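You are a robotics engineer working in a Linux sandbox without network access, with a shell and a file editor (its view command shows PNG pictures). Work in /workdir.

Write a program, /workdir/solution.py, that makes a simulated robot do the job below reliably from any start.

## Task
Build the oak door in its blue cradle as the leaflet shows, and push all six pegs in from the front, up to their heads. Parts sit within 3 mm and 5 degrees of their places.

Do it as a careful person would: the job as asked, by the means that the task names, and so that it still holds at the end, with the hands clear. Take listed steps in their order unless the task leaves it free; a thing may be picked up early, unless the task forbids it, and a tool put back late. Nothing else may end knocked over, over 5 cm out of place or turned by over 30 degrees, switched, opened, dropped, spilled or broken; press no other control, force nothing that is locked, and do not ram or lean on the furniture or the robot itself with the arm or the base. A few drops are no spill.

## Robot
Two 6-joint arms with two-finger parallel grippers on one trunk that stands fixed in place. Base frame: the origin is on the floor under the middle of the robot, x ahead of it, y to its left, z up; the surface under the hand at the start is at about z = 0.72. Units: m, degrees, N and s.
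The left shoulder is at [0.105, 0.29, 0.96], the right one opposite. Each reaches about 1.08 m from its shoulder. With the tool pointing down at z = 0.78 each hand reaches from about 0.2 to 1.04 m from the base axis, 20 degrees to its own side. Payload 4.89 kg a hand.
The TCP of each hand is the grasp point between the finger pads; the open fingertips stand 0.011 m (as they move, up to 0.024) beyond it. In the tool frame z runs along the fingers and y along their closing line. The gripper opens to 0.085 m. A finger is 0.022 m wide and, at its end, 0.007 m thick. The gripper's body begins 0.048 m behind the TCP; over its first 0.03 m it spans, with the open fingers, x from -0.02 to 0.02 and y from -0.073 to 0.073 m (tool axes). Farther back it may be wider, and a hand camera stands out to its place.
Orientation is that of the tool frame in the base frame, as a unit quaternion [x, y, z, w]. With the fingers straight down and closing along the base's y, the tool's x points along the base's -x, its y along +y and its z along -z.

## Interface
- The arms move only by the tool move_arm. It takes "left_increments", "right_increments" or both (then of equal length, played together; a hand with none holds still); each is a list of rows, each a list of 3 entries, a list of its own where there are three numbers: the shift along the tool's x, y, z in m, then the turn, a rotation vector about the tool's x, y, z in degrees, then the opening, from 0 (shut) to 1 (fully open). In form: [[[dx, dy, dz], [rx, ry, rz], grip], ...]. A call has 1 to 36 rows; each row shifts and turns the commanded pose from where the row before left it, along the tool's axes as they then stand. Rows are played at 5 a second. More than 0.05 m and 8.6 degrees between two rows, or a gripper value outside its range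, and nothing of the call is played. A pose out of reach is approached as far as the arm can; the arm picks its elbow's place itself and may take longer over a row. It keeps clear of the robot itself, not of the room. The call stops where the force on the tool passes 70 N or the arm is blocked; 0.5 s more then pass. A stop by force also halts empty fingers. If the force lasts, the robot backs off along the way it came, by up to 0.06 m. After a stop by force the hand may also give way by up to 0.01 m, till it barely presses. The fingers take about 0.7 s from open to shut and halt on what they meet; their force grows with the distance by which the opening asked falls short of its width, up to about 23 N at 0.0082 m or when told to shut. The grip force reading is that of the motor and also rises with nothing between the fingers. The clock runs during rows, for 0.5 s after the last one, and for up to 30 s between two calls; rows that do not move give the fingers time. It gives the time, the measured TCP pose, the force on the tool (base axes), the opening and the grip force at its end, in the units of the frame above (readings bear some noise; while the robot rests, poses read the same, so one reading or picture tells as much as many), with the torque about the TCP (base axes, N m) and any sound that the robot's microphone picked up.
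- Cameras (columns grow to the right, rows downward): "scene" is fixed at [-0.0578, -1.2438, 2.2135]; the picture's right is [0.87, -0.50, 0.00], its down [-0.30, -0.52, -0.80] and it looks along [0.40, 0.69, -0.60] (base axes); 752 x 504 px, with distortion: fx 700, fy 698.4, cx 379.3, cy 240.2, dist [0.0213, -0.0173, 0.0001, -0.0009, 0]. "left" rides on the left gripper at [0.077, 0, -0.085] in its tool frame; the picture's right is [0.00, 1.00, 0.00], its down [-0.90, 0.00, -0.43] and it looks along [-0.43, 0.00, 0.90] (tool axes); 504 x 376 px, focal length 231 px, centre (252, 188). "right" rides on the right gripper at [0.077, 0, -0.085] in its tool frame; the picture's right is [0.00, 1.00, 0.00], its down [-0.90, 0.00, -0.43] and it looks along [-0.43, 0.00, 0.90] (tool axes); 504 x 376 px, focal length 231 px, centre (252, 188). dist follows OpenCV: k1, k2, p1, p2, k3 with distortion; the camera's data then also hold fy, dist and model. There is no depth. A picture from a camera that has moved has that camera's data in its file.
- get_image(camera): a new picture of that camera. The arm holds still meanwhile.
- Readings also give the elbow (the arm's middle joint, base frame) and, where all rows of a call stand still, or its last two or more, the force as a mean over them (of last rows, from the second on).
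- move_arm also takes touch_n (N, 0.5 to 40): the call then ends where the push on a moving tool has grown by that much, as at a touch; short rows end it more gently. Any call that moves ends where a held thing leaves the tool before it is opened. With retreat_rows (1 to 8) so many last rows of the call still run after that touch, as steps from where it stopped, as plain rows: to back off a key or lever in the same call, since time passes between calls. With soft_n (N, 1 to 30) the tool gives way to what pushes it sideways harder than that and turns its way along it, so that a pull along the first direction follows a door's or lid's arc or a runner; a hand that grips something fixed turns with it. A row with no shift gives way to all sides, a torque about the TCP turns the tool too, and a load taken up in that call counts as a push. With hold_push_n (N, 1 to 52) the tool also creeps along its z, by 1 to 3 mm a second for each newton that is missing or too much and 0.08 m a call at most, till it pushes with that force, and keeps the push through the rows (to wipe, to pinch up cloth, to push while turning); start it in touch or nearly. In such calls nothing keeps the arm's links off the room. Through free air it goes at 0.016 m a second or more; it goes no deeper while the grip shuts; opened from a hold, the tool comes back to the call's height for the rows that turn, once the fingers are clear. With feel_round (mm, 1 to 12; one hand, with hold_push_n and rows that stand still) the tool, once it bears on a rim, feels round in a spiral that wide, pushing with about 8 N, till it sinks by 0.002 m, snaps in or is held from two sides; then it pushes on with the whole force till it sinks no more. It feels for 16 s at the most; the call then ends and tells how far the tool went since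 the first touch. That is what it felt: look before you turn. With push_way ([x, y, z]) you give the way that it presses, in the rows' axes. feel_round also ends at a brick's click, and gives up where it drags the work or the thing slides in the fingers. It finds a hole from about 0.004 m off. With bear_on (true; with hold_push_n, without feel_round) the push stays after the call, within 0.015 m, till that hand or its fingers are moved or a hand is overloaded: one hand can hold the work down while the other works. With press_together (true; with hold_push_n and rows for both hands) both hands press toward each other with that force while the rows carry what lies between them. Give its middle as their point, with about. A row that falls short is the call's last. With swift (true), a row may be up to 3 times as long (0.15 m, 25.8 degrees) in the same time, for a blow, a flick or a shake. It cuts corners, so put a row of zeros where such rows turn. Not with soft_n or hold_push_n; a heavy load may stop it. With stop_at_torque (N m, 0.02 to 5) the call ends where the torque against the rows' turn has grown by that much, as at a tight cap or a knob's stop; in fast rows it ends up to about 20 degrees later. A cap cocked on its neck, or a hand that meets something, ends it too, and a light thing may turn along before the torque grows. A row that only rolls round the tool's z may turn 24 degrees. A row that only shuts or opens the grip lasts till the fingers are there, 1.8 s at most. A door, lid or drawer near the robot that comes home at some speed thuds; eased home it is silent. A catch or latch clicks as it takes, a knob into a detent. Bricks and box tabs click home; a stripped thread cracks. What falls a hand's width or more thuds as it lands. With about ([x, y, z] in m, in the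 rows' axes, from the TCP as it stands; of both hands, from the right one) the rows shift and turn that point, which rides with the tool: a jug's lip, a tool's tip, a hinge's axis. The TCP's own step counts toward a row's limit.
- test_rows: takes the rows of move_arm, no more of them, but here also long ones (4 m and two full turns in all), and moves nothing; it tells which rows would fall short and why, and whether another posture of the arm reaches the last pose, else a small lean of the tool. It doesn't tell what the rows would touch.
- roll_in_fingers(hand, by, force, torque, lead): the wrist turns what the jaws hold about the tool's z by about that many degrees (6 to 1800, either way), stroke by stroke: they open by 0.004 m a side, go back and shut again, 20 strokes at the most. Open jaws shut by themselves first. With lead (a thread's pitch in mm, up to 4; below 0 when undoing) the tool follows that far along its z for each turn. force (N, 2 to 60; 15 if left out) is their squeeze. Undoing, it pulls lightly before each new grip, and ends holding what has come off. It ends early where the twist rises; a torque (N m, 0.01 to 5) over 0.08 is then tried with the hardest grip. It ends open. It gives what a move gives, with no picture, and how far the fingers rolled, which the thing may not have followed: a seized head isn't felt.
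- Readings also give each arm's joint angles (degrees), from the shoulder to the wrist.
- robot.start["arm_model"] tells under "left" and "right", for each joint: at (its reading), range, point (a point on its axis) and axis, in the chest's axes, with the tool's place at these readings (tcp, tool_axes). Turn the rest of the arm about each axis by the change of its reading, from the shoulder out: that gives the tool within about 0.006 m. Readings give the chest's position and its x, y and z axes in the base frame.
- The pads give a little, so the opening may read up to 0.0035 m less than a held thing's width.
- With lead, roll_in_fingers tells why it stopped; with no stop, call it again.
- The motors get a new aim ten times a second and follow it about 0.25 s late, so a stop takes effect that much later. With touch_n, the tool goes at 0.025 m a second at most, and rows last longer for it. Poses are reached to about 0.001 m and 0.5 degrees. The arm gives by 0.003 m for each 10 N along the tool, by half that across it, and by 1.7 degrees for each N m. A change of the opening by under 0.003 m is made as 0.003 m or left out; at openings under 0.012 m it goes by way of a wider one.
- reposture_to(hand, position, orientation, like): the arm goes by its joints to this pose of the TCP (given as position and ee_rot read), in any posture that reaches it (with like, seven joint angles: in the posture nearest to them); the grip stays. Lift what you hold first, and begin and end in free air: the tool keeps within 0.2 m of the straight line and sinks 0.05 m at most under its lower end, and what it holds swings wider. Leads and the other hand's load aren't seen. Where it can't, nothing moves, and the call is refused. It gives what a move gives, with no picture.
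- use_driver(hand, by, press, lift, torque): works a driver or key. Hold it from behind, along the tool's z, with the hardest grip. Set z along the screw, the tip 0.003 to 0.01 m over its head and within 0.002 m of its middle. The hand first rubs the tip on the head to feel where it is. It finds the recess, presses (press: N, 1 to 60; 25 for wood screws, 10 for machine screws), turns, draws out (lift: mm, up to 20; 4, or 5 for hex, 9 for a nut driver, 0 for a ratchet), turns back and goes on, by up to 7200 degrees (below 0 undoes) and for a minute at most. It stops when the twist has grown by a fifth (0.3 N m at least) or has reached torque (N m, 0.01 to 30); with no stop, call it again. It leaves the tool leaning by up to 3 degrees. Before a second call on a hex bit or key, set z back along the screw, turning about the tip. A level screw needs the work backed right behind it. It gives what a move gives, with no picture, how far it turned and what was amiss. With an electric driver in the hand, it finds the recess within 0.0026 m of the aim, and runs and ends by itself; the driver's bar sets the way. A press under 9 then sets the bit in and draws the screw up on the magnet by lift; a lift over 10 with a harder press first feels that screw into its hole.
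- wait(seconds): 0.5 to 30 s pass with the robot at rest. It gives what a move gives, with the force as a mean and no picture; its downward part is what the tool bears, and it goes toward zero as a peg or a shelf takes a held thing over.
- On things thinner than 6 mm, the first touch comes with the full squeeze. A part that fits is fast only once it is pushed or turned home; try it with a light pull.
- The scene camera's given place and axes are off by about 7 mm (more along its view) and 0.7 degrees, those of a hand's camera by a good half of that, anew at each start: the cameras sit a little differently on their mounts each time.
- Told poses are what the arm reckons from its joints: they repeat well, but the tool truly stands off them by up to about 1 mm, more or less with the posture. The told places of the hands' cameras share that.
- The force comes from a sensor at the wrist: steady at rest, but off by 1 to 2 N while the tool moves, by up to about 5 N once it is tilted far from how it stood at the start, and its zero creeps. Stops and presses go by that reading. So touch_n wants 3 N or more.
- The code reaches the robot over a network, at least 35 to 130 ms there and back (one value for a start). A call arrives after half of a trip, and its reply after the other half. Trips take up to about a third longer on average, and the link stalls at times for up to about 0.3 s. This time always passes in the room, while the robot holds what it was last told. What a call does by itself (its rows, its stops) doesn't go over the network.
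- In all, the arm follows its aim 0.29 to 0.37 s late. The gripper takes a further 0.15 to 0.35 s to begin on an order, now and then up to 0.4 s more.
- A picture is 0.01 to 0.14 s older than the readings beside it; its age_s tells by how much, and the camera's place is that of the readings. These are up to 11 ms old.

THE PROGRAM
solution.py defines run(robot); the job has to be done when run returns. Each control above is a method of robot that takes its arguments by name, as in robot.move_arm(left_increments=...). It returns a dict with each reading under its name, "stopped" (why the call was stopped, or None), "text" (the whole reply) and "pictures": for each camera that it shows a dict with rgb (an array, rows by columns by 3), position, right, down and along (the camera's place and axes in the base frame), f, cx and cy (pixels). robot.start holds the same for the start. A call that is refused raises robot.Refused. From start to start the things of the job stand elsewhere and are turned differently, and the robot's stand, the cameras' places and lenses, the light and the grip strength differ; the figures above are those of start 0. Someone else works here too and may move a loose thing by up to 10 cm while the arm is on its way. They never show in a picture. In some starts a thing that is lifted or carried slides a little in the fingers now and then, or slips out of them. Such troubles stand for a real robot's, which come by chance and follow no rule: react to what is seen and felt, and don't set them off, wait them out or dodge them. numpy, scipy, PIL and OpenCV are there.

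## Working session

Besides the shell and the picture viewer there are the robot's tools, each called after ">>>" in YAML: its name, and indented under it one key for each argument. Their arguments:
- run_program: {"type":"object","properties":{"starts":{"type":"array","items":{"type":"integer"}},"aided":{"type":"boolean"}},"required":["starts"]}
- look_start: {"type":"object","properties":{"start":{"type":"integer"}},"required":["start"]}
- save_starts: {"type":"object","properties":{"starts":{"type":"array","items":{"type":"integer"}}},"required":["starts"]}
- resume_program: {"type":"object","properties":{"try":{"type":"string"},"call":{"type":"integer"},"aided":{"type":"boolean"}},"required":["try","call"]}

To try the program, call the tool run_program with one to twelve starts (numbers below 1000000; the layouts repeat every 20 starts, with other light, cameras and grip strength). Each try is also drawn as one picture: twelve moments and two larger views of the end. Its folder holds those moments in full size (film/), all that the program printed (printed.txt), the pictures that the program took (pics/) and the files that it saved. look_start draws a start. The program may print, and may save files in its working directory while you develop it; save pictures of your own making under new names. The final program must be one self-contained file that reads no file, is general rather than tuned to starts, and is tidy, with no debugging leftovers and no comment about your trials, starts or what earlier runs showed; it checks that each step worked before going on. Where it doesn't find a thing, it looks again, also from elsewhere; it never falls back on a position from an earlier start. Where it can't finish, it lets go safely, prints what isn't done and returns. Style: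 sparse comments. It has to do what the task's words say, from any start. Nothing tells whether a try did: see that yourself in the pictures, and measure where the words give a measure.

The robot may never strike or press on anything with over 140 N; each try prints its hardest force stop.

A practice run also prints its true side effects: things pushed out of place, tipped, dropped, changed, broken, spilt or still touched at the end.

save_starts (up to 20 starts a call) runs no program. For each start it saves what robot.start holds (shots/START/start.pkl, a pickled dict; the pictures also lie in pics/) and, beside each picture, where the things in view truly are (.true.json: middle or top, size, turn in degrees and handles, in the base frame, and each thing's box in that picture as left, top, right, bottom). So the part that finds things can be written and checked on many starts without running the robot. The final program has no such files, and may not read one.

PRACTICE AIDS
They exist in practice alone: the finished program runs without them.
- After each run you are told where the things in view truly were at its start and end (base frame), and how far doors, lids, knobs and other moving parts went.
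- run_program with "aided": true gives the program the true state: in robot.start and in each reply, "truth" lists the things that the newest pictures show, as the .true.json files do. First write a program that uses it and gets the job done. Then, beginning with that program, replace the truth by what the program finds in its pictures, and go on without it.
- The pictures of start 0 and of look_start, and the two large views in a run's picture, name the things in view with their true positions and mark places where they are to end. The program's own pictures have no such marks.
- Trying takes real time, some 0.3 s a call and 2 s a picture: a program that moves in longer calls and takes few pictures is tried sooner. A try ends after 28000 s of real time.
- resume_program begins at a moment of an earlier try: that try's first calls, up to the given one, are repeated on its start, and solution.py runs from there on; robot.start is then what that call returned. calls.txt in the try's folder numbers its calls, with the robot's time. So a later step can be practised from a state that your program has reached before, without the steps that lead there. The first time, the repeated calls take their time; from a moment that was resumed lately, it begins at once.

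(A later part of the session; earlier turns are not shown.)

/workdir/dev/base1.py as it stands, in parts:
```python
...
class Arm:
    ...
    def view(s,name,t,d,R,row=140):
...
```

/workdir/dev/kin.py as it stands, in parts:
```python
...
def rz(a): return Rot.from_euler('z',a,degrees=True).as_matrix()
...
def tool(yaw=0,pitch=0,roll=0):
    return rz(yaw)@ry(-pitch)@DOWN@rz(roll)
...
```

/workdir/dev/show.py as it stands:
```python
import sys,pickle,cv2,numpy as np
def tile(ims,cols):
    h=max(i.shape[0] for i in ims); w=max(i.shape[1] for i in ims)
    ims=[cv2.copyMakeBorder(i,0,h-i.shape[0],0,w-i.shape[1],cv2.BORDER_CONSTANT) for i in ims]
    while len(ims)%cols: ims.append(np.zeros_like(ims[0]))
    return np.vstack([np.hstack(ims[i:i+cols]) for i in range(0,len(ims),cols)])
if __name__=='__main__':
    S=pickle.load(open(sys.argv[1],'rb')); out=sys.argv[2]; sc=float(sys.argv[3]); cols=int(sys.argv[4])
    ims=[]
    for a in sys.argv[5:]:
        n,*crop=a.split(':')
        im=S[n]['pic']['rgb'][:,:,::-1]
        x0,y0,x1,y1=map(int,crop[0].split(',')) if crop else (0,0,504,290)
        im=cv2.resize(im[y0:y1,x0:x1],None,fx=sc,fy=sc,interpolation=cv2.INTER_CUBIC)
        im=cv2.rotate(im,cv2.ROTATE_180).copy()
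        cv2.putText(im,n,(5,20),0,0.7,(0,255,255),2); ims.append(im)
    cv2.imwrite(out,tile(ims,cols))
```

View /workdir/v/a.png

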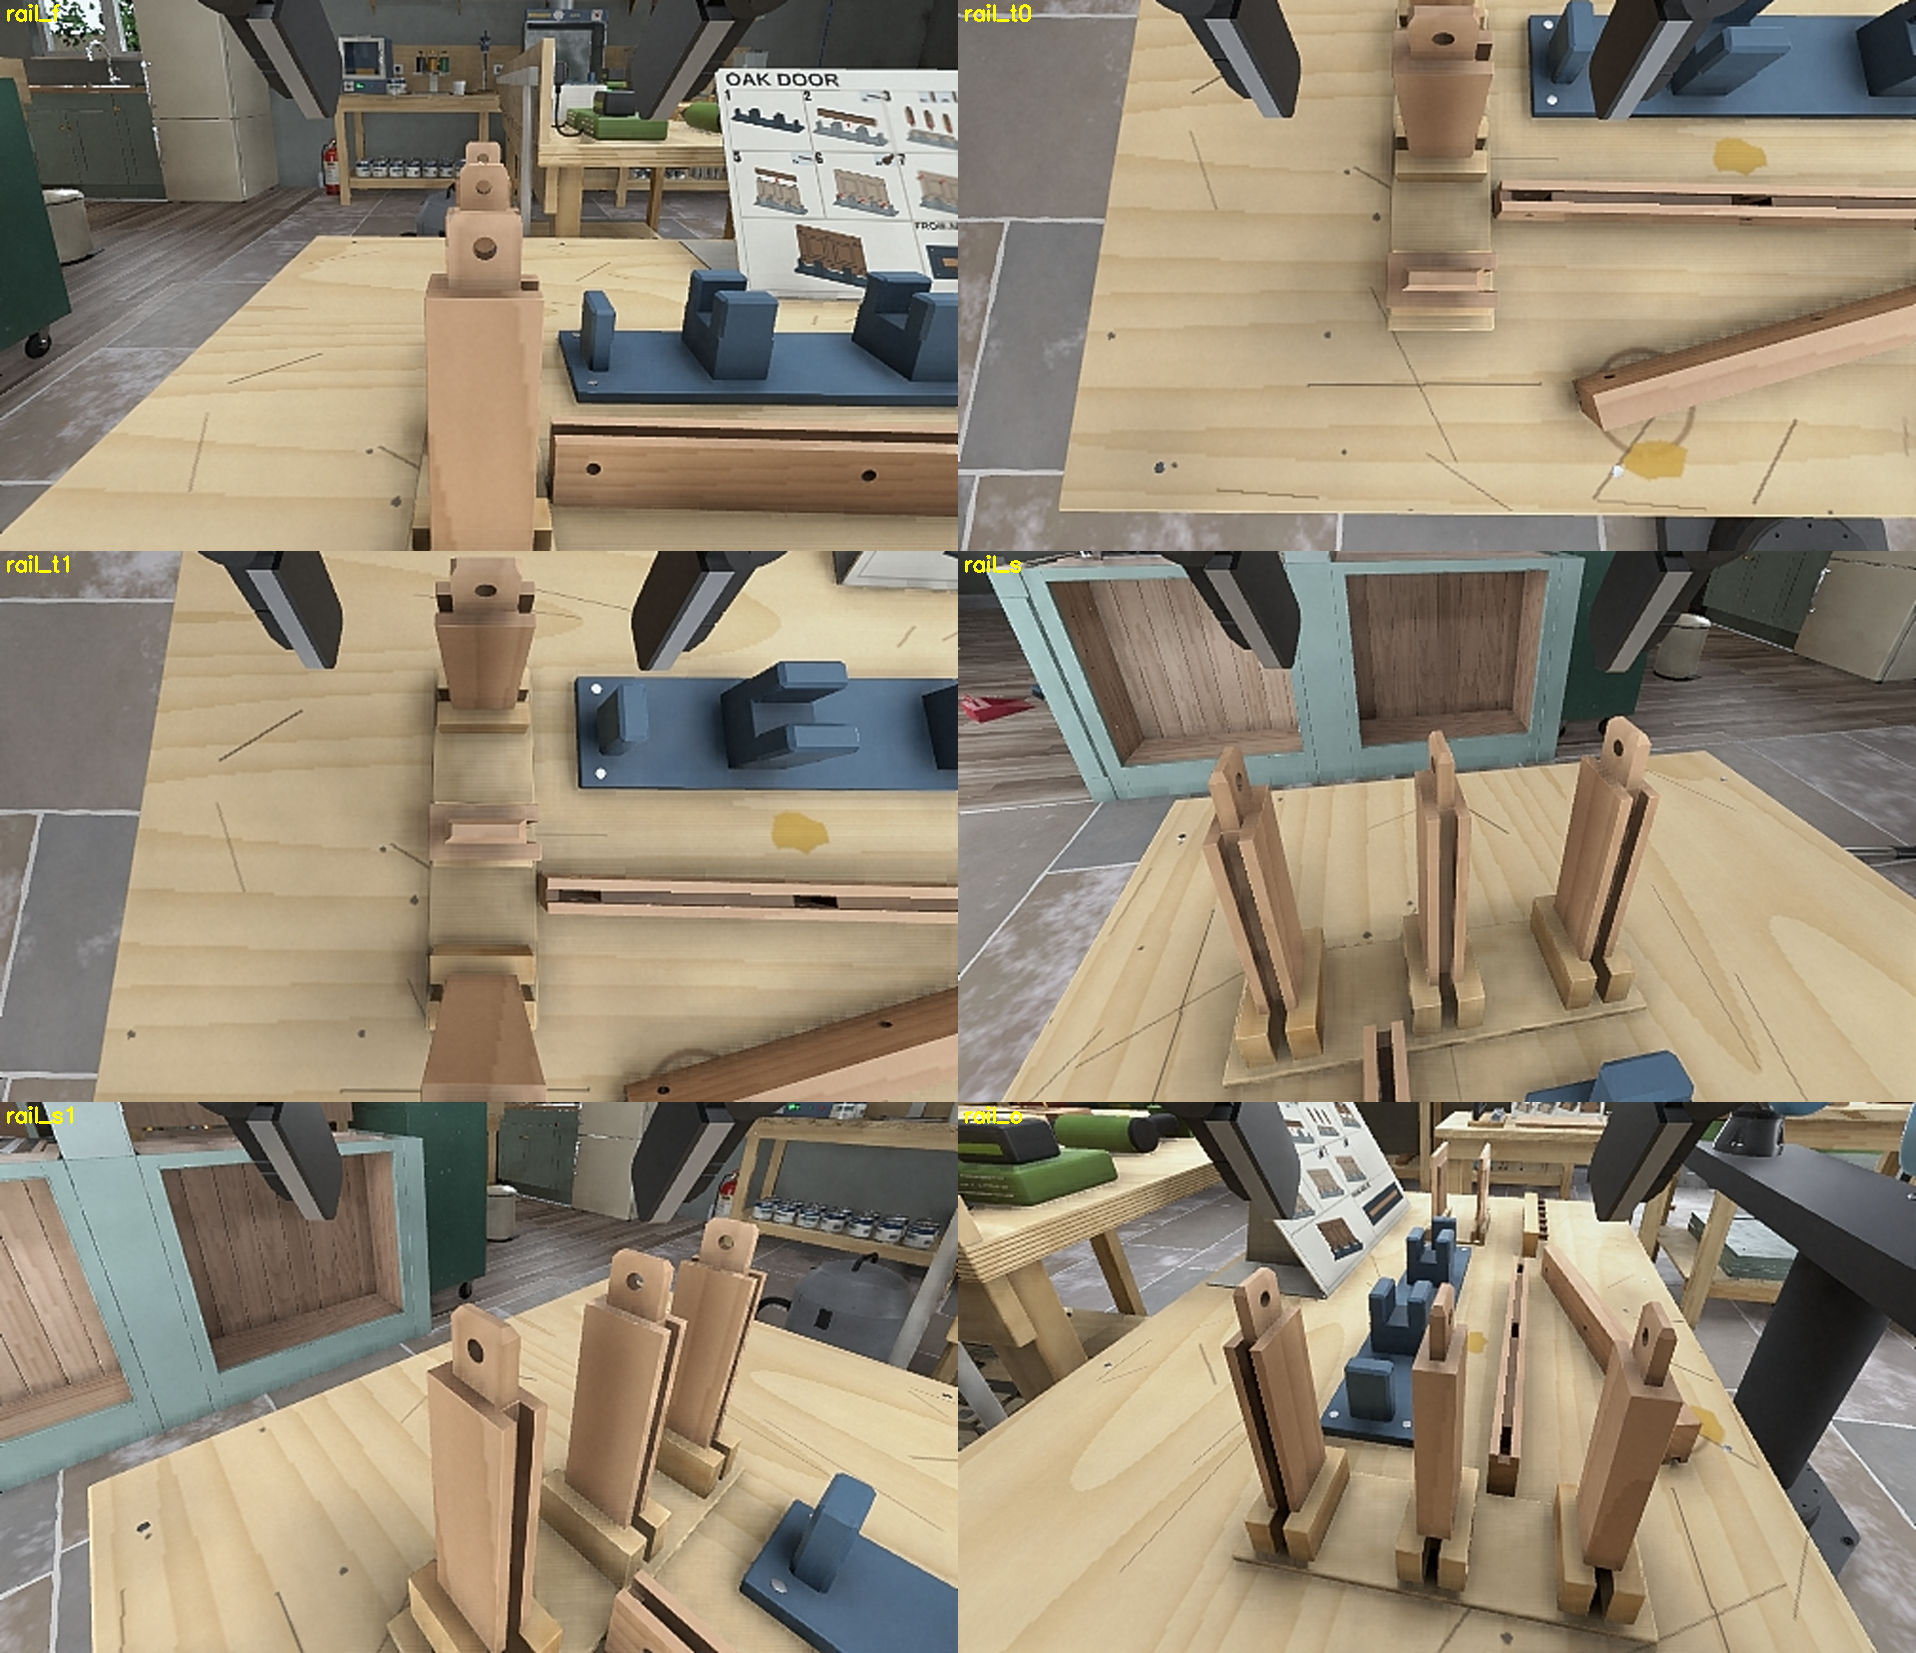

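```bash
cd /workdir; python3 dev/show.py runs/004_start5/shots_b.pkl v/a.png 1.9 2 st0 st3 pan_s pan_f pan_s2 peg_f peg_t peg_s
```

```text
(no output)
```

View /workdir/v/a.png

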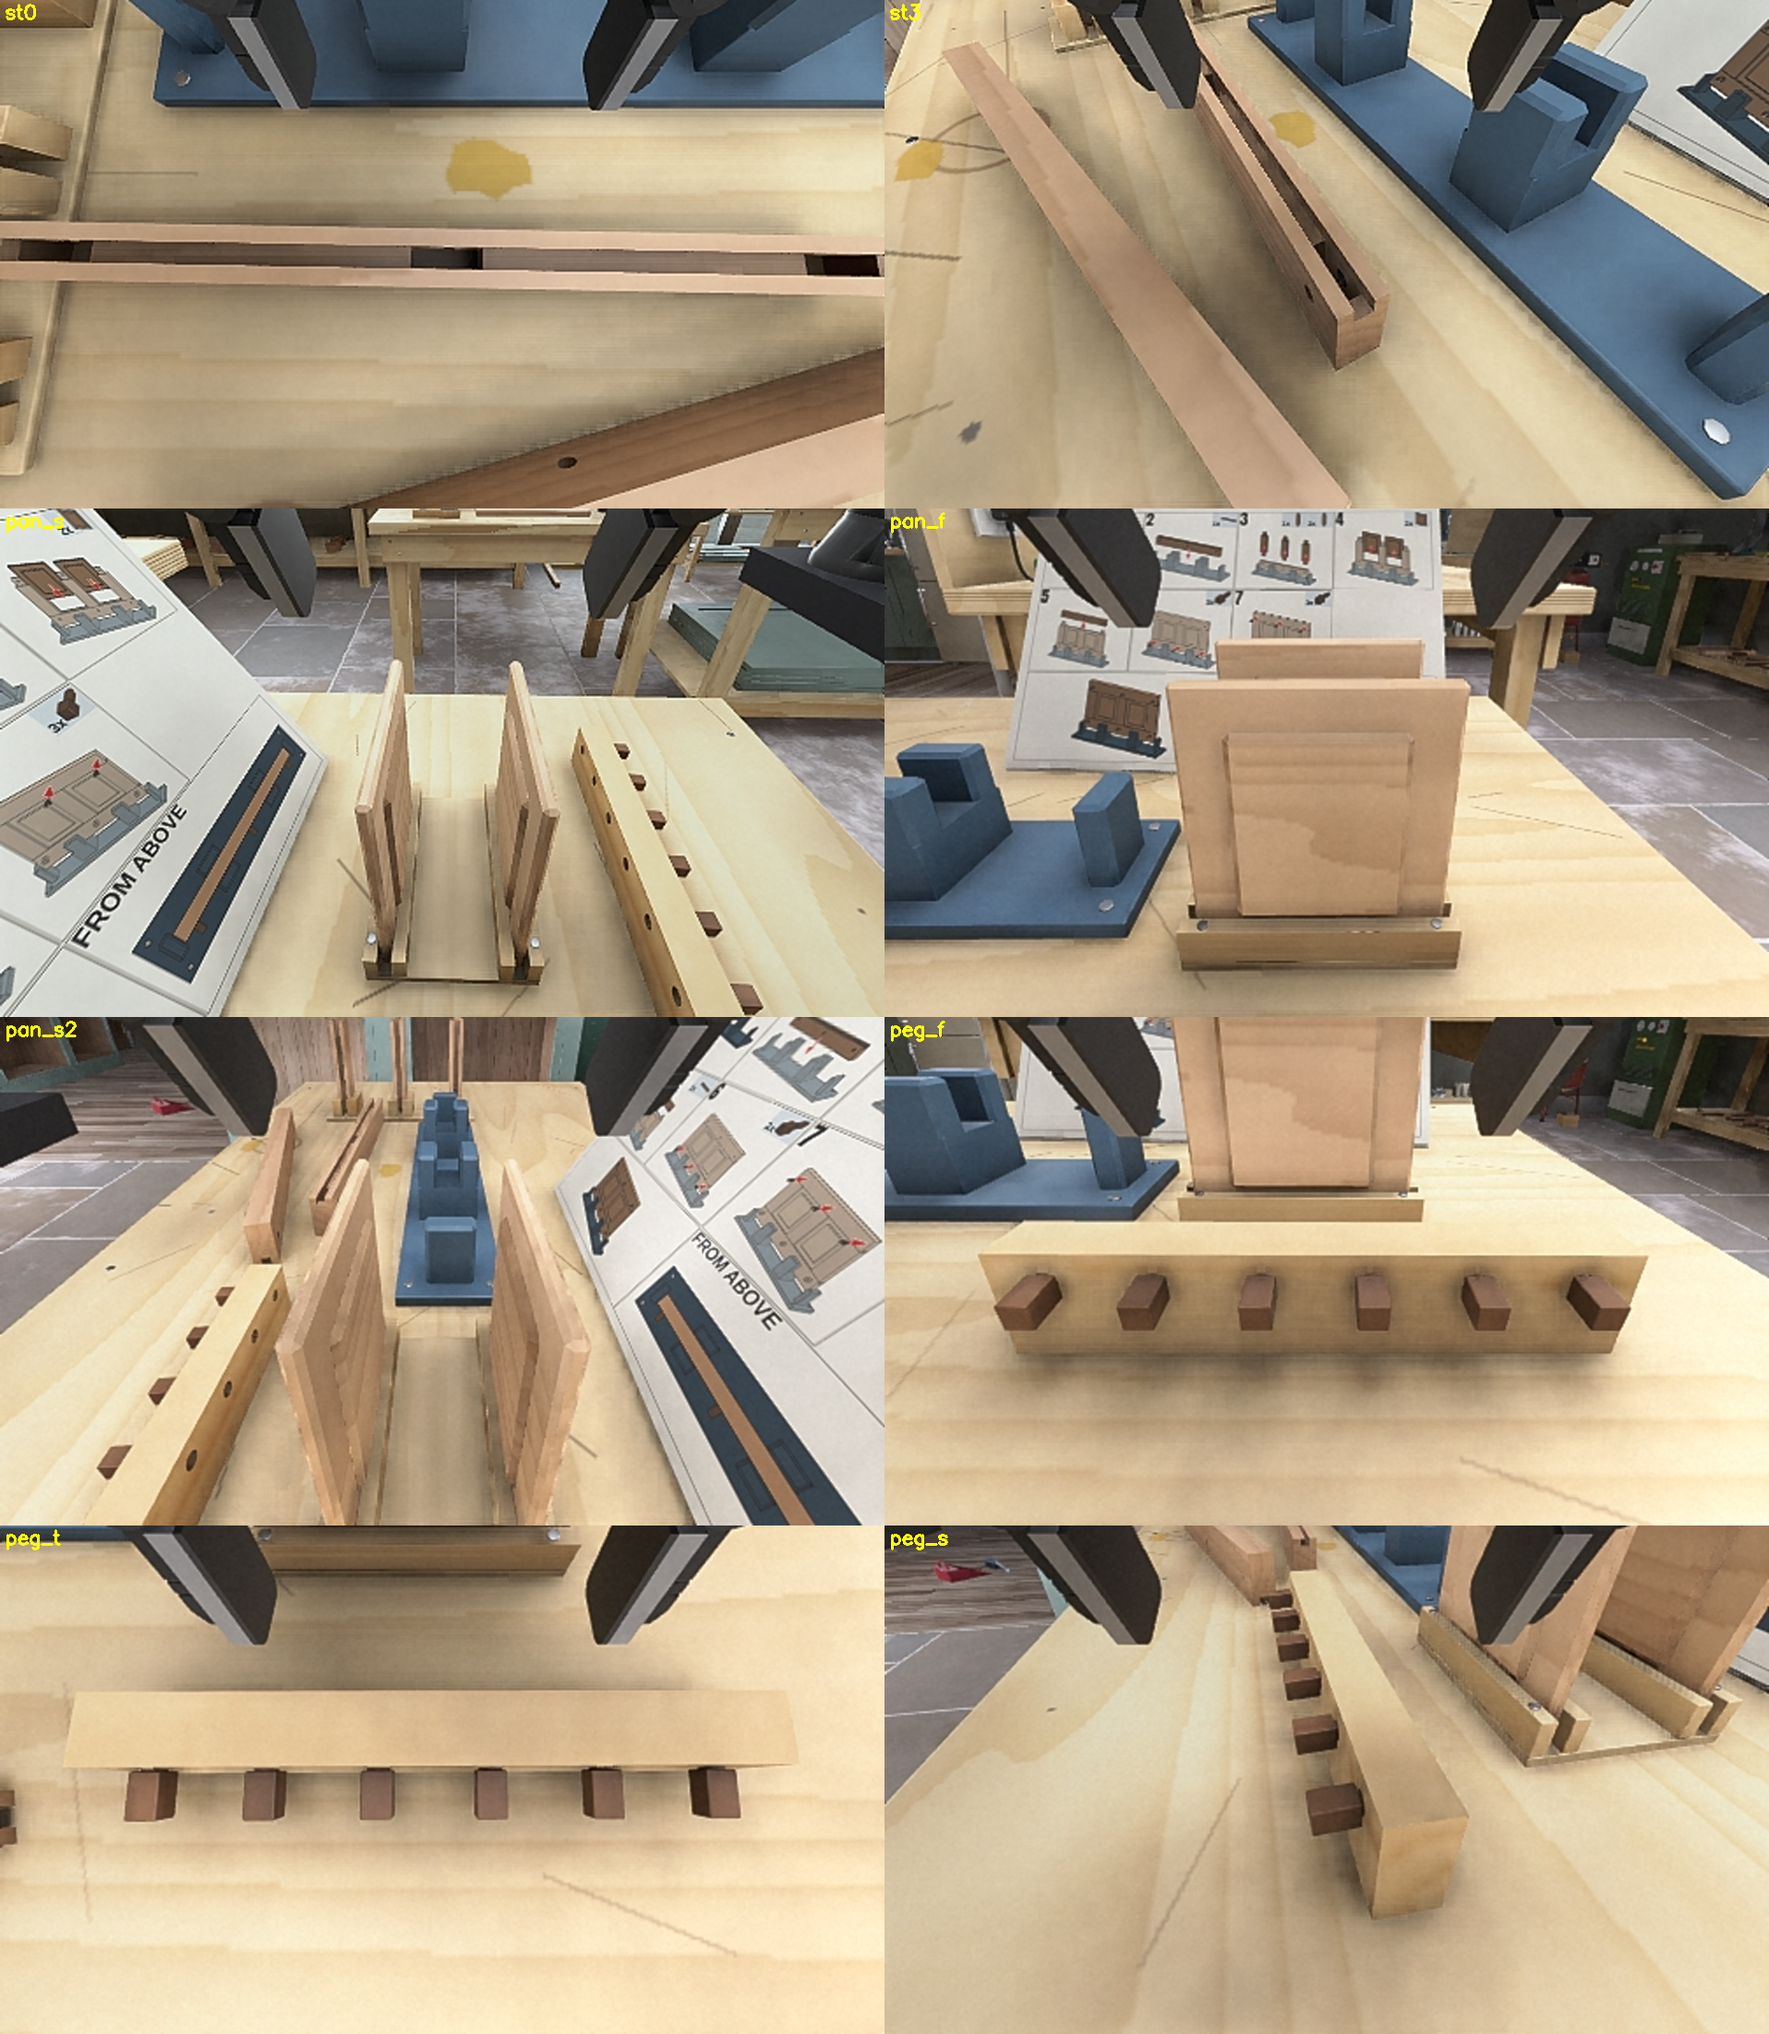

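```bash
cd /workdir; python3 dev/show.py runs/004_start5/shots_b.pkl v/a.png 2.6 2 cr0:70,60,440,230 cr1:70,60,440,230 cr4:70,20,440,290 cr2:100,0,400,290
python3 - <<'EOF'
import pickle,numpy as np
S=pickle.load(open('/workdir/runs/002_start0/shots_a.pkl','rb'))
def ray(n,X,Y):
    p=S[n]['pic']; u=504-X/1.8; v=376-Y/1.8
    d=p['along']+p['right']*(u-252)/231.4+p['down']*(v-188)/231.4
    return p['position'],d/np.linalg.norm(d)
def tri(*obs):
    A=np.zeros((3,3));b=np.zeros(3)
    for o in obs:
        c,d=ray(*o);M=np.eye(3)-np.outer(d,d);A+=M;b+=M@c
    return np.round(np.linalg.solve(A,b),4)
print('plate FL',tri(('cr1',1022-907,540),('cr4',925-907,1272-677)))
print('plate FR',tri(('cr1',1687-907,541),('cr4',1793-907,1286-677)))
print('screw FL',tri(('cr1',1046-907,521),('cr4',967-907,1252-677)))
print('screw FR',tri(('cr1',1663-907,523),('cr4',1749-907,1264-677)))
print('screw BR',tri(('cr1',1634-907,419),('cr2',608,1081-677)))
print('sad R front wall top back L',tri(('cr1',1468-907,478),('cr4',1480-907,1126-677)))
print('sad R front wall top back R',tri(('cr1',1541-907,478),('cr4',1562-907,1128-677)))
print('sad R back wall top back L',tri(('cr1',1462-907,396),('cr4',1463-907,1077-677)))
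print('sad R back wall top back R',tri(('cr1',1529-907,397),('cr4',1531-907,1078-677)))
print('sad R foot',tri(('cr1',1460-907,515),('cr4',1466-907,1251-677)))
print('stop R top',tri(('cr1',1690-907,422),('cr4',1705-907,1114-677)))
EOF
```

```text
plate FL [0.8495 0.5474 0.7353]
plate FR [0.8482 0.1356 0.7325]
screw FL [0.8602 0.5366 0.7349]
screw FR [0.8585 0.1479 0.7331]
screw BR [0.9256 0.1458 0.7316]
sad R front wall top back L [0.8773 0.285  0.802 ]
sad R front wall top back R [0.8772 0.2473 0.8011]
sad R back wall top back L [0.9204 0.2834 0.801 ]
sad R back wall top back R [0.9197 0.246  0.8009]
sad R foot [0.8636 0.2815 0.7346]
stop R top [0.9101 0.1495 0.7843]
```

View /workdir/v/a.png

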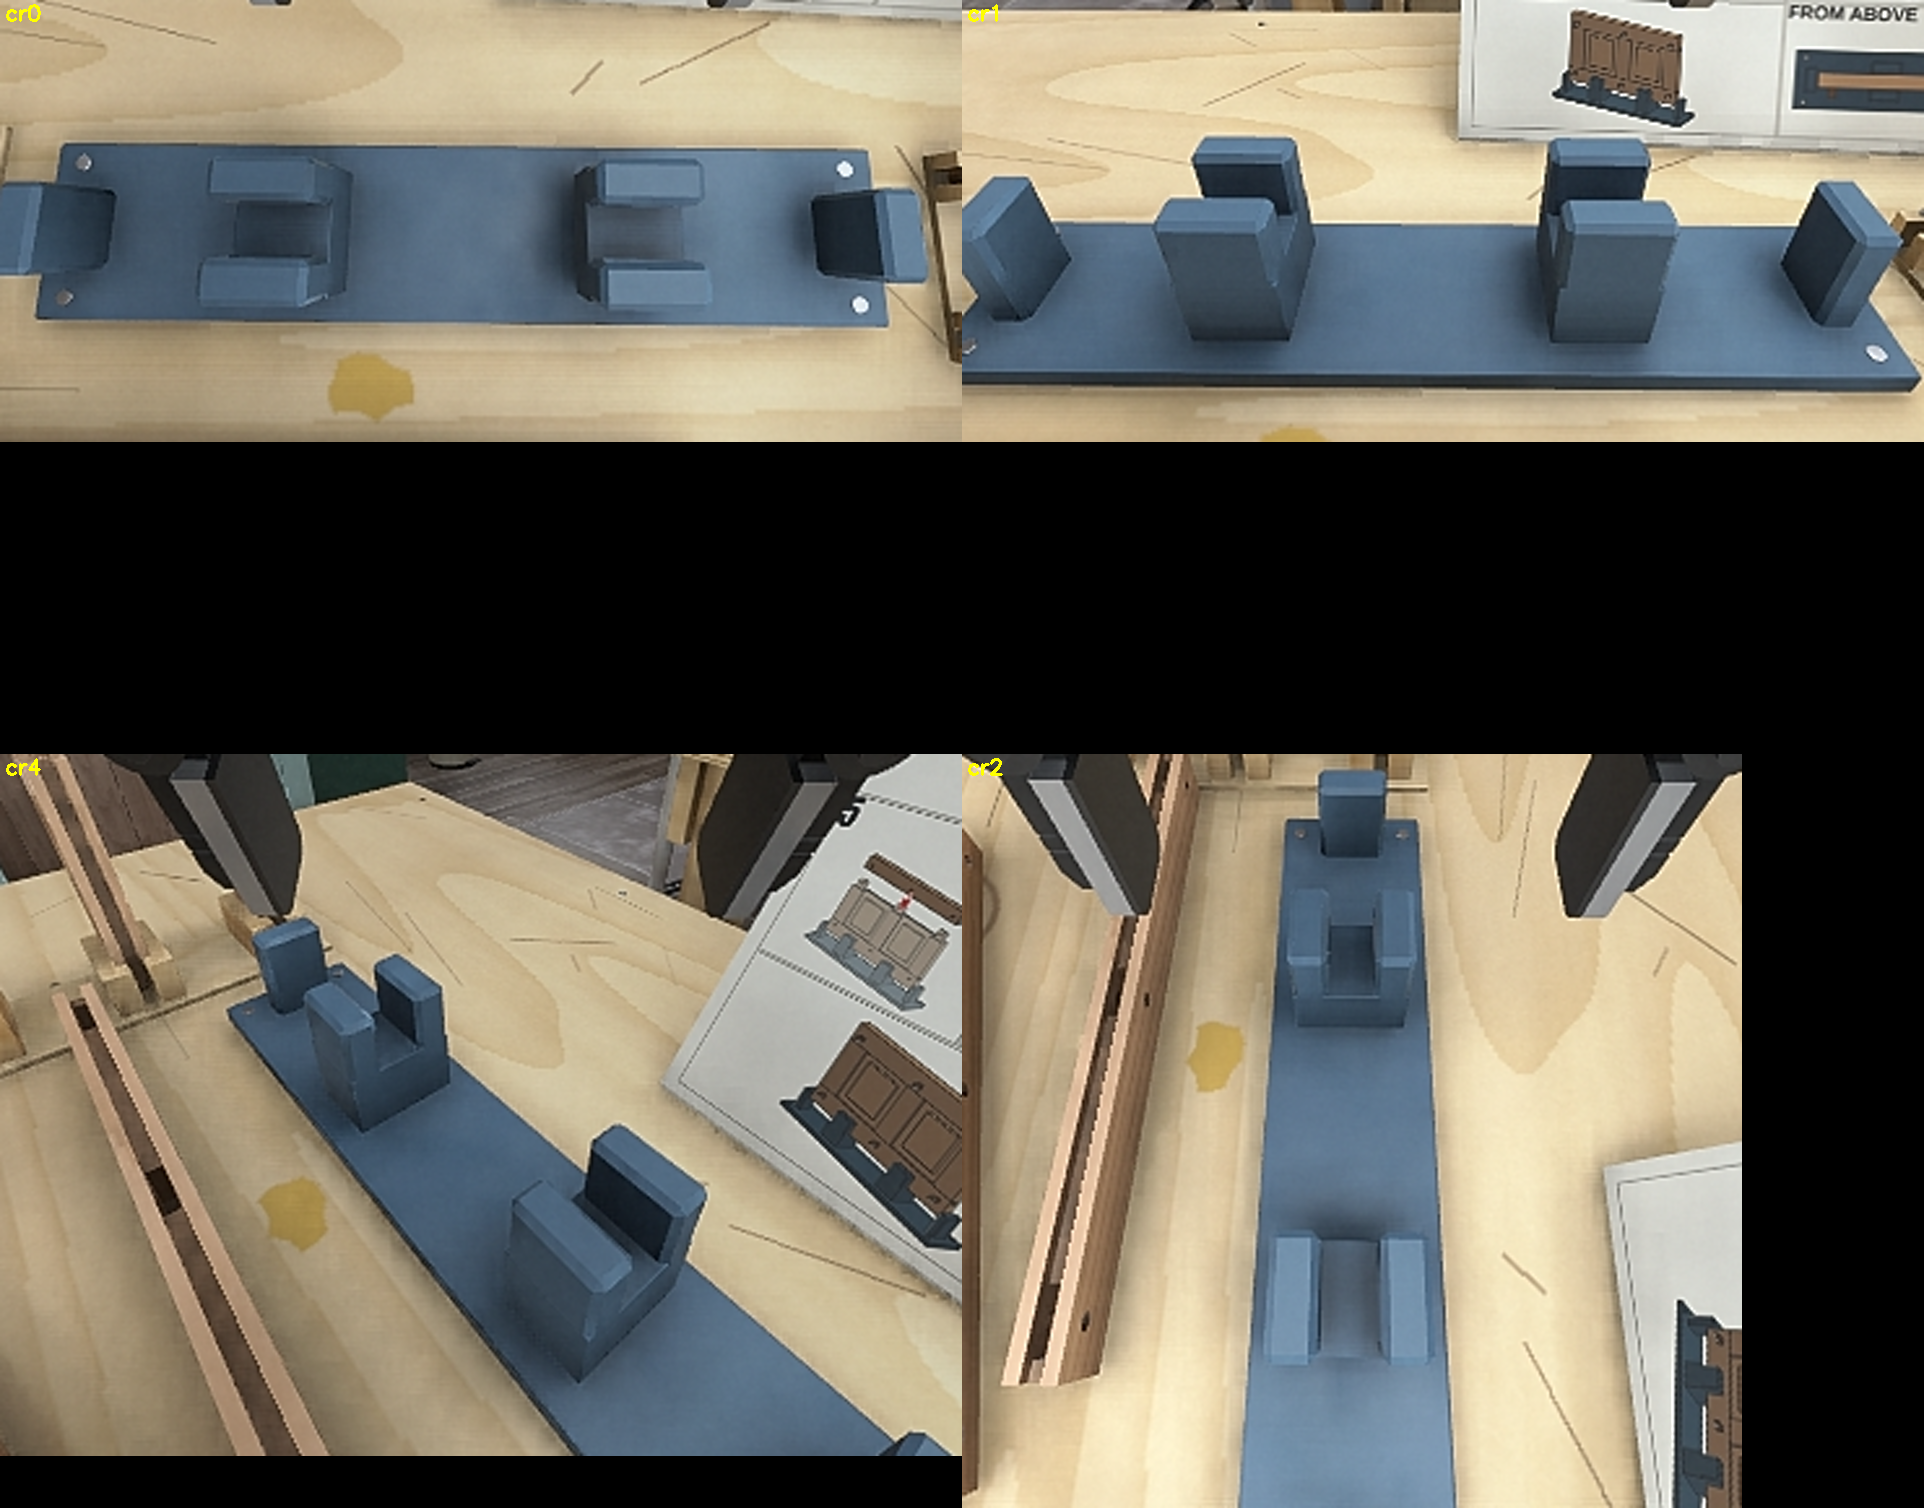

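```bash
cd /workdir; cat > dev/fit.py <<'EOF'
import numpy as np, cv2, itertools, pickle
from scipy.spatial import ConvexHull
from scipy.spatial.transform import Rotation as Rot
from scipy.ndimage import map_coordinates, gaussian_filter1d

def pose(p=(0,0,0),R=None):
    T=np.eye(4); T[:3,3]=p
    if R is not None: T[:3,:3]=R
    return T
def twist(v): return pose(np.array(v[:3])/1000,Rot.from_rotvec(v[3:6],degrees=True).as_matrix())
def apply(T,P): return P@T[:3,:3].T+T[:3,3]
def box(x,y,z,c=0):
    lo,hi=np.sort([x,y,z],axis=1).T; mid,half=(lo+hi)/2,(hi-lo)/2
    S=np.array(list(itertools.product((-1,1),repeat=3)))
    if not c: return mid+S*half
    return np.vstack([mid+S*(half-c*(1-e)) for e in np.eye(3)])
def pm(a): return (-a,a)

class Shape:
    def __init__(s,solids,rings=(),step=8):
        s.V=s.verts(solids,rings); s.planes=[]; edges=[]; n=0
        for v in solids:
            h=ConvexHull(v); eq=h.equations
            s.planes.append(np.unique(np.round(eq*[1,1,1,1e-3],7),axis=0))
            for a,nb in enumerate(h.neighbors):
                for k,b in enumerate(nb):
                    if a<b and eq[a,:3]@eq[b,:3]<0.95: edges.append(n+np.delete(h.simplices[a],k))
            n+=len(v)
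        m=max(map(len,s.planes))
        s.planes=np.array([np.vstack([p]+[p[:1]]*(m-len(p))) for p in s.planes])
        rows=[]
        for i,j in edges:
            l=np.linalg.norm(s.V[i]-s.V[j])*1000
            k=max(1,int(round(l/step)))
            if l>3.9: rows+=[(i,j,(a+.5)/k,l/k/1000) for a in range(k)]
        s.set(rows)
        e1=np.cross(s.T,[.53,.31,.79]); e1/=np.linalg.norm(e1,axis=1)[:,None]; e2=np.cross(s.T,e1)
        cnt=sum(s.inside(s.P+3e-4*(np.cos(a)*e1+np.sin(a)*e2)) for a in np.arange(24)*np.pi/12+.05)
        _,first=np.unique(np.round(s.P,4),axis=0,return_index=True)
        rows=[rows[i] for i in sorted(first) if cnt[i]<23 and abs(cnt[i]-12)>1]
        for r in rings:
            k=len(r)
            rows+=[(n+a,n+(a+1)%k,.5,np.linalg.norm(r[0]-r[1])/2000) for a in range(k)]; n+=k
        s.set(rows)
    @staticmethod
    def verts(solids,rings=()): return np.vstack(list(solids)+list(rings))/1000
    def set(s,rows):
        r=np.array(rows); s.i=r[:,0].astype(int); s.j=r[:,1].astype(int); s.t=r[:,2:3]; s.L=r[:,3]
        s.P=s.points(s.V); s.T=s.V[s.j]-s.V[s.i]; s.T/=np.linalg.norm(s.T,axis=1)[:,None]
    def points(s,V): return V[s.i]*(1-s.t)+V[s.j]*s.t
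    def inside(s,P):
        return ((np.einsum('spk,nk->nsp',s.planes[...,:3],P)+s.planes[...,3]).max(2)<1e-6).any(1).astype(int)
    def hides(s,eye,P,slack=1e-4):
        a=s.planes[...,:3]@eye+s.planes[...,3]+slack
        d=np.einsum('spk,nk->nsp',s.planes[...,:3],P-eye)
        t=-a/np.where(np.abs(d)<1e-12,1e-12,d)
        t0=np.where(d<=-1e-12,t,0).max(2); t1=np.where(d>-1e-12,t,1).min(2)
        return (np.maximum(t0,0)<np.minimum(t1,1)).any(1)
def ring(x,y,z,r,n=10):
    a=np.arange(n)*2*np.pi/n; r=r/np.cos(np.pi/n)
    return np.c_[np.full(n,x),y+r*np.cos(a),z+r*np.sin(a)]

class View:
    def __init__(s,sh):
        p=sh['pic']; s.rgb=p['rgb']; s.im=p['rgb'].astype(np.float32); s.f=p['f']; s.c=np.array([p['cx'],p['cy']])-.5
        U,_,Vt=np.linalg.svd(np.c_[p['right'],p['down'],p['along']])
        s.T0=pose(p['position'],U@Vt); s.side=sh['side']; s.w=sh['w']
        s.tool=s.T0@np.linalg.inv(MOUNT)
    def project(s,P,T):
        q=(P-T[:3,3])@T[:3,:3]
        return q[:,:2]/np.maximum(q[:,2:],1e-3)*s.f+s.c
a_=np.radians(25.6)
MOUNT=pose([0.077,0,-0.085],np.c_[[0,1,0],[-np.cos(a_),0,-np.sin(a_)],[-np.sin(a_),0,np.cos(a_)]])
_h={}
def hand(w):
    w=round(w*1000)
    if w not in _h:
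        h=w/2; tip=13+13*np.sqrt(1-min(1,w/85.5)**2)
        _h[w]=Shape([box(pm(12),(s*(h-1),s*(h+16)),(-30,tip)) for s in (-1,1)]+[box(pm(20),(s*(h+2),s*75),(-60,tip-36)) for s in (-1,1)]+[box(pm(38),pm(45),(-150,-58))])
    return _h[w]
def visible(view,T,shape,M,others):
    P=apply(M,shape.P); uv=view.project(P,T); h,w=view.im.shape[:2]
    ok=(uv[:,0]>6)&(uv[:,0]<w-7)&(uv[:,1]>6)&(uv[:,1]<h-7)&((P-T[:3,3])@T[:3,2]>.02)
    for sh,N in [(shape,M)]+others:
        I=np.linalg.inv(N); k=np.flatnonzero(ok)
        if len(k): ok[k]=~sh.hides(apply(I,T[:3,3]),apply(I,P[k]))
    return np.flatnonzero(ok)
def search(view,T,P,D,reach):
    a,b=view.project(P-D/2,T),view.project(P+D/2,T); uv=view.project(P,T)
    t=b-a; ln=np.linalg.norm(t,axis=1); n=np.c_[-t[:,1],t[:,0]]/np.maximum(ln,1e-6)[:,None]
    o=np.arange(-reach*2-2,reach*2+2.01,.25)
    g=uv[:,None,None]+t[:,None,None]*np.linspace(-.4,.4,7)[:,None,None]+n[:,None,None]*o[:,None]
    g=g.astype(np.float32).reshape(-1,len(o),2)
    prof=cv2.remap(view.im,g,None,cv2.INTER_CUBIC,borderMode=cv2.BORDER_REPLICATE).reshape(len(P),7,len(o),3).mean(1)
    G=np.linalg.norm(gaussian_filter1d(prof,2,axis=1,order=1,mode='nearest'),axis=2)*4
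    peak=np.zeros(G.shape,bool); peak[:,1:-1]=(G[:,1:-1]>G[:,:-2])&(G[:,1:-1]>=G[:,2:])
    sc=np.where(peak,G*np.exp(-.5*(o/reach)**2),0); k=sc.argmax(1).clip(1,len(o)-2); r=np.arange(len(P))
    l,m,h=G[r,k-1],G[r,k],G[r,k+1]
    off=o[k]+.25*np.clip((l-h)/np.minimum(2*(l-2*m+h),-1e-6),-.5,.5)
    wt=np.clip((m-4)/25,0,1)*np.clip((ln-1)/6,0,1)*(sc[r,k]>0)
    return uv+n*off[:,None],n,wt
def draw(view,T,items,sc=3,crop=None):
    im=cv2.resize(view.rgb[:,:,::-1],None,fx=sc,fy=sc,interpolation=cv2.INTER_CUBIC)
    H=[(hand(view.w),view.tool)]
    for k,(sh,M) in enumerate(items):
        i=visible(view,T,sh,M,items[:k]+items[k+1:]+H)
        D=sh.T[i]*sh.L[i,None]*.3
        a,b=[(view.project(apply(M,sh.P[i]+q*D),T)+.5)*sc-.5 for q in (-1,1)]
        for p,q in zip(a,b): cv2.line(im,tuple((p*16).astype(int)),tuple((q*16).astype(int)),(0,255,0),1,cv2.LINE_AA,4)
    if crop: im=im[crop[1]*sc:crop[3]*sc,crop[0]*sc:crop[2]*sc]
    return cv2.rotate(im,cv2.ROTATE_180)

def bundle(views,par,sig,scene,reaches=(6,4,3,2,1.5,1,1,.8,.8),use=None,verbose=True):
    """scene(par)-> list of (name,(solids,rings),pose or fn(view)); camera params '<side>0..5', per view '<name>.0..5'"""
    par=dict(par); keys=list(sig); p0=np.array([par[k] for k in keys]); S=np.array([sig[k] for k in keys])
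    def cam(par,nm,v):
        return v.tool@twist([par.get(f'{nm}.{i}',0) for i in range(6)])@MOUNT@twist([par[f'{v.side}{i}'] for i in range(6)])
    def place(M,par,nm,v):
        return v.tool@twist([par.get(f'{nm}.{i}',0) for i in range(6)])@M[1] if isinstance(M,tuple) else M
    for reach in reaches:
        sc=scene(par); shapes=[Shape(*g) for _,g,_ in sc]; obs=[]
        for nm,v in views.items():
            T=cam(par,nm,v); items=[(sh,place(M,par,nm,v)) for sh,(_,_,M) in zip(shapes,sc)]
            for k,(sh,M) in enumerate(items):
                if use and not use(nm,sc[k][0]): continue
                i=visible(v,T,sh,M,items[:k]+items[k+1:]+([] if sc[k][0].startswith('fing') else [(hand(v.w),v.tool)]))
                if not len(i): continue
                uv,n,w=search(v,T,apply(M,sh.P[i]),(sh.T[i]*sh.L[i,None])@M[:3,:3].T,reach)
                obs.append((nm,v,k,i,uv,n,w))
        def res(par):
            sc=scene(par); Ps=[sh.points(Shape.verts(*g)) for sh,(_,g,_) in zip(shapes,sc)]; C={nm:cam(par,nm,v) for nm,v in views.items()}
            return np.concatenate([((v.project(apply(place(sc[k][2],par,nm,v),Ps[k][i]),C[nm])-uv)*n).sum(1) for nm,v,k,i,uv,n,w in obs])
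        W=np.concatenate([o[-1] for o in obs]); r0=res(par)
        J=np.array([(res({**par,k:par[k]+.01})-r0)/.01 for k in keys]).T
        x=np.array([par[k] for k in keys]); d=np.zeros(len(keys))
        for _ in range(8):
            r=r0+J@d; w=W/(1+(r/(.45*reach))**2)**2/.5**2
            Hh=J.T@(J*w[:,None])+np.diag(1/S**2)
            d=np.linalg.solve(Hh,-J.T@(w*r0)-(x-p0)/S**2)
        par.update(zip(keys,x+d))
    sd=np.sqrt(np.diag(np.linalg.inv(Hh)))
    if verbose:
        print('n',len(r),'med',np.median(np.abs(r[W>.5])).round(3))
        print('  '.join(f'{k}={par[k]:.2f}({s:.2f})' for k,s in zip(keys,sd) if '.' not in k))
    sc=scene(par); shapes=[Shape(*g) for _,g,_ in sc]
    return par,(lambda nm,**kw: draw(views[nm],cam(par,nm,views[nm]),[(sh,place(M,par,nm,views[nm])) for sh,(_,_,M) in zip(shapes,sc)],**kw))
EOF
cat > dev/m1.py <<'EOF'
import sys; sys.path.insert(0,'/workdir/dev')
from fit import *; from show import tile
from kin import rz,rx,ry
S=pickle.load(open('/workdir/runs/004_start5/shots_b.pkl','rb'))
for n in ['cr0','rail_f','peg_s']:
    v=View(S[n]); print(n,np.round(np.linalg.inv(pose(S[n]['p'],S[n]['R']))@v.T0,4)[:3].T.ravel())
def cradle(p):
    s=[box(pm(p['pw']),pm(p['pl']),(-p['pc'],p['ph']),p['pc'])]
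    for g in (-1,1):
        y=(g*p['s0'],g*p['s1'])
        s.append(box(pm(p['sw']),y,(p['ph'],p['sh'])))
        for h in (-1,1): s.append(box((h*p['gap'],h*p['sw']),y,(p['sh']-p['wc'],p['wh']),p['wc']))
        s.append(box(pm(p['ew']),(g*p['e0'],g*p['e1']),(p['ph']-p['ec'],p['eh']),p['ec']))
    return (s,[])
dims=dict(pw=45,pl=205,ph=12,pc=1,s0=55,s1=97,sw=29.5,sh=50,gap=11.5,wh=80,wc=3,ew=20,e0=181,e1=197,eh=65,ec=3)
if __name__=='__main__':
    views={n:View(S[n]) for n in S if S[n]['side']=='left' and n not in('crs0','crs1','cr6','rail_t0','rail_s','rail_s1','pan_s')}
    par=dict(dims,cx=740,cy=390,cz=720,cyaw=0,**{f'left{i}':0 for i in range(6)})
    sig=dict(cx=10,cy=10,cz=2,cyaw=1,**{f'left{i}':(4 if i<3 else .5) for i in range(6)})
    scene=lambda p:[('cradle',cradle(p),pose(np.array([p['cx'],p['cy'],p['cz']])/1000,rz(p['cyaw'])))]
    par,dr=bundle(views,par,sig,scene,(6,4,3,2))
    sig.update({k:3 for k in dims}); 
    par,dr=bundle(views,par,sig,scene)
    cv2.imwrite('/workdir/v/a.png',tile([dr('cr1',sc=4,crop=(60,60,300,230)),dr('cr4',sc=4,crop=(100,20,340,190)),dr('crs2',sc=4,crop=(60,60,300,230)),dr('st3',sc=4,crop=(0,100,240,270))],2))
    pickle.dump(par,open('/tmp/par1.pkl','wb'))
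EOF
time python3 dev/m1.py
```

```text
cr0 [ 6.000e-04  1.000e+00  1.300e-03 -9.023e-01  1.100e-03 -4.310e-01
 -4.310e-01 -9.000e-04  9.023e-01  7.620e-02 -5.000e-04 -8.460e-02]
rail_f [ 1.000e-03  1.000e+00  1.200e-03 -9.015e-01  1.400e-03 -4.328e-01
 -4.328e-01 -6.000e-04  9.015e-01  7.700e-02 -4.000e-04 -8.430e-02]
peg_s [ 1.500e-03  1.000e+00  2.100e-03 -9.026e-01  2.300e-03 -4.304e-01
 -4.304e-01 -1.300e-03  9.026e-01  7.690e-02 -4.000e-04 -8.430e-02]
n 6763 med 0.578
cx=741.40(0.03)  cy=395.72(0.05)  cz=720.24(0.06)  cyaw=-0.08(0.01)  left0=1.87(0.08)  left1=-0.99(0.09)  left2=-7.77(0.07)  left3=-0.21(0.02)  left4=0.12(0.01)  left5=-0.23(0.01)
n 5045 med 0.178
cx=741.22(0.04)  cy=399.21(0.04)  cz=720.70(0.10)  cyaw=-0.07(0.01)  left0=1.46(0.08)  left1=-0.56(0.09)  left2=-7.87(0.07)  left3=-0.12(0.02)  left4=0.20(0.02)  left5=-0.22(0.01)  pw=45.47(0.12)  pl=203.38(0.22)  ph=11.30(0.14)  pc=0.78(0.12)  s0=58.31(0.06)  s1=101.86(0.06)  sw=29.79(0.06)  sh=48.77(0.17)  gap=11.57(0.08)  wh=79.88(0.13)  wc=-0.15(0.06)  ew=20.03(0.06)  e0=181.13(0.07)  e1=200.25(0.09)  eh=67.02(0.14)  ec=3.03(0.07)
real	0m3.881s
user	0m4.919s
sys	0m0.213s
```

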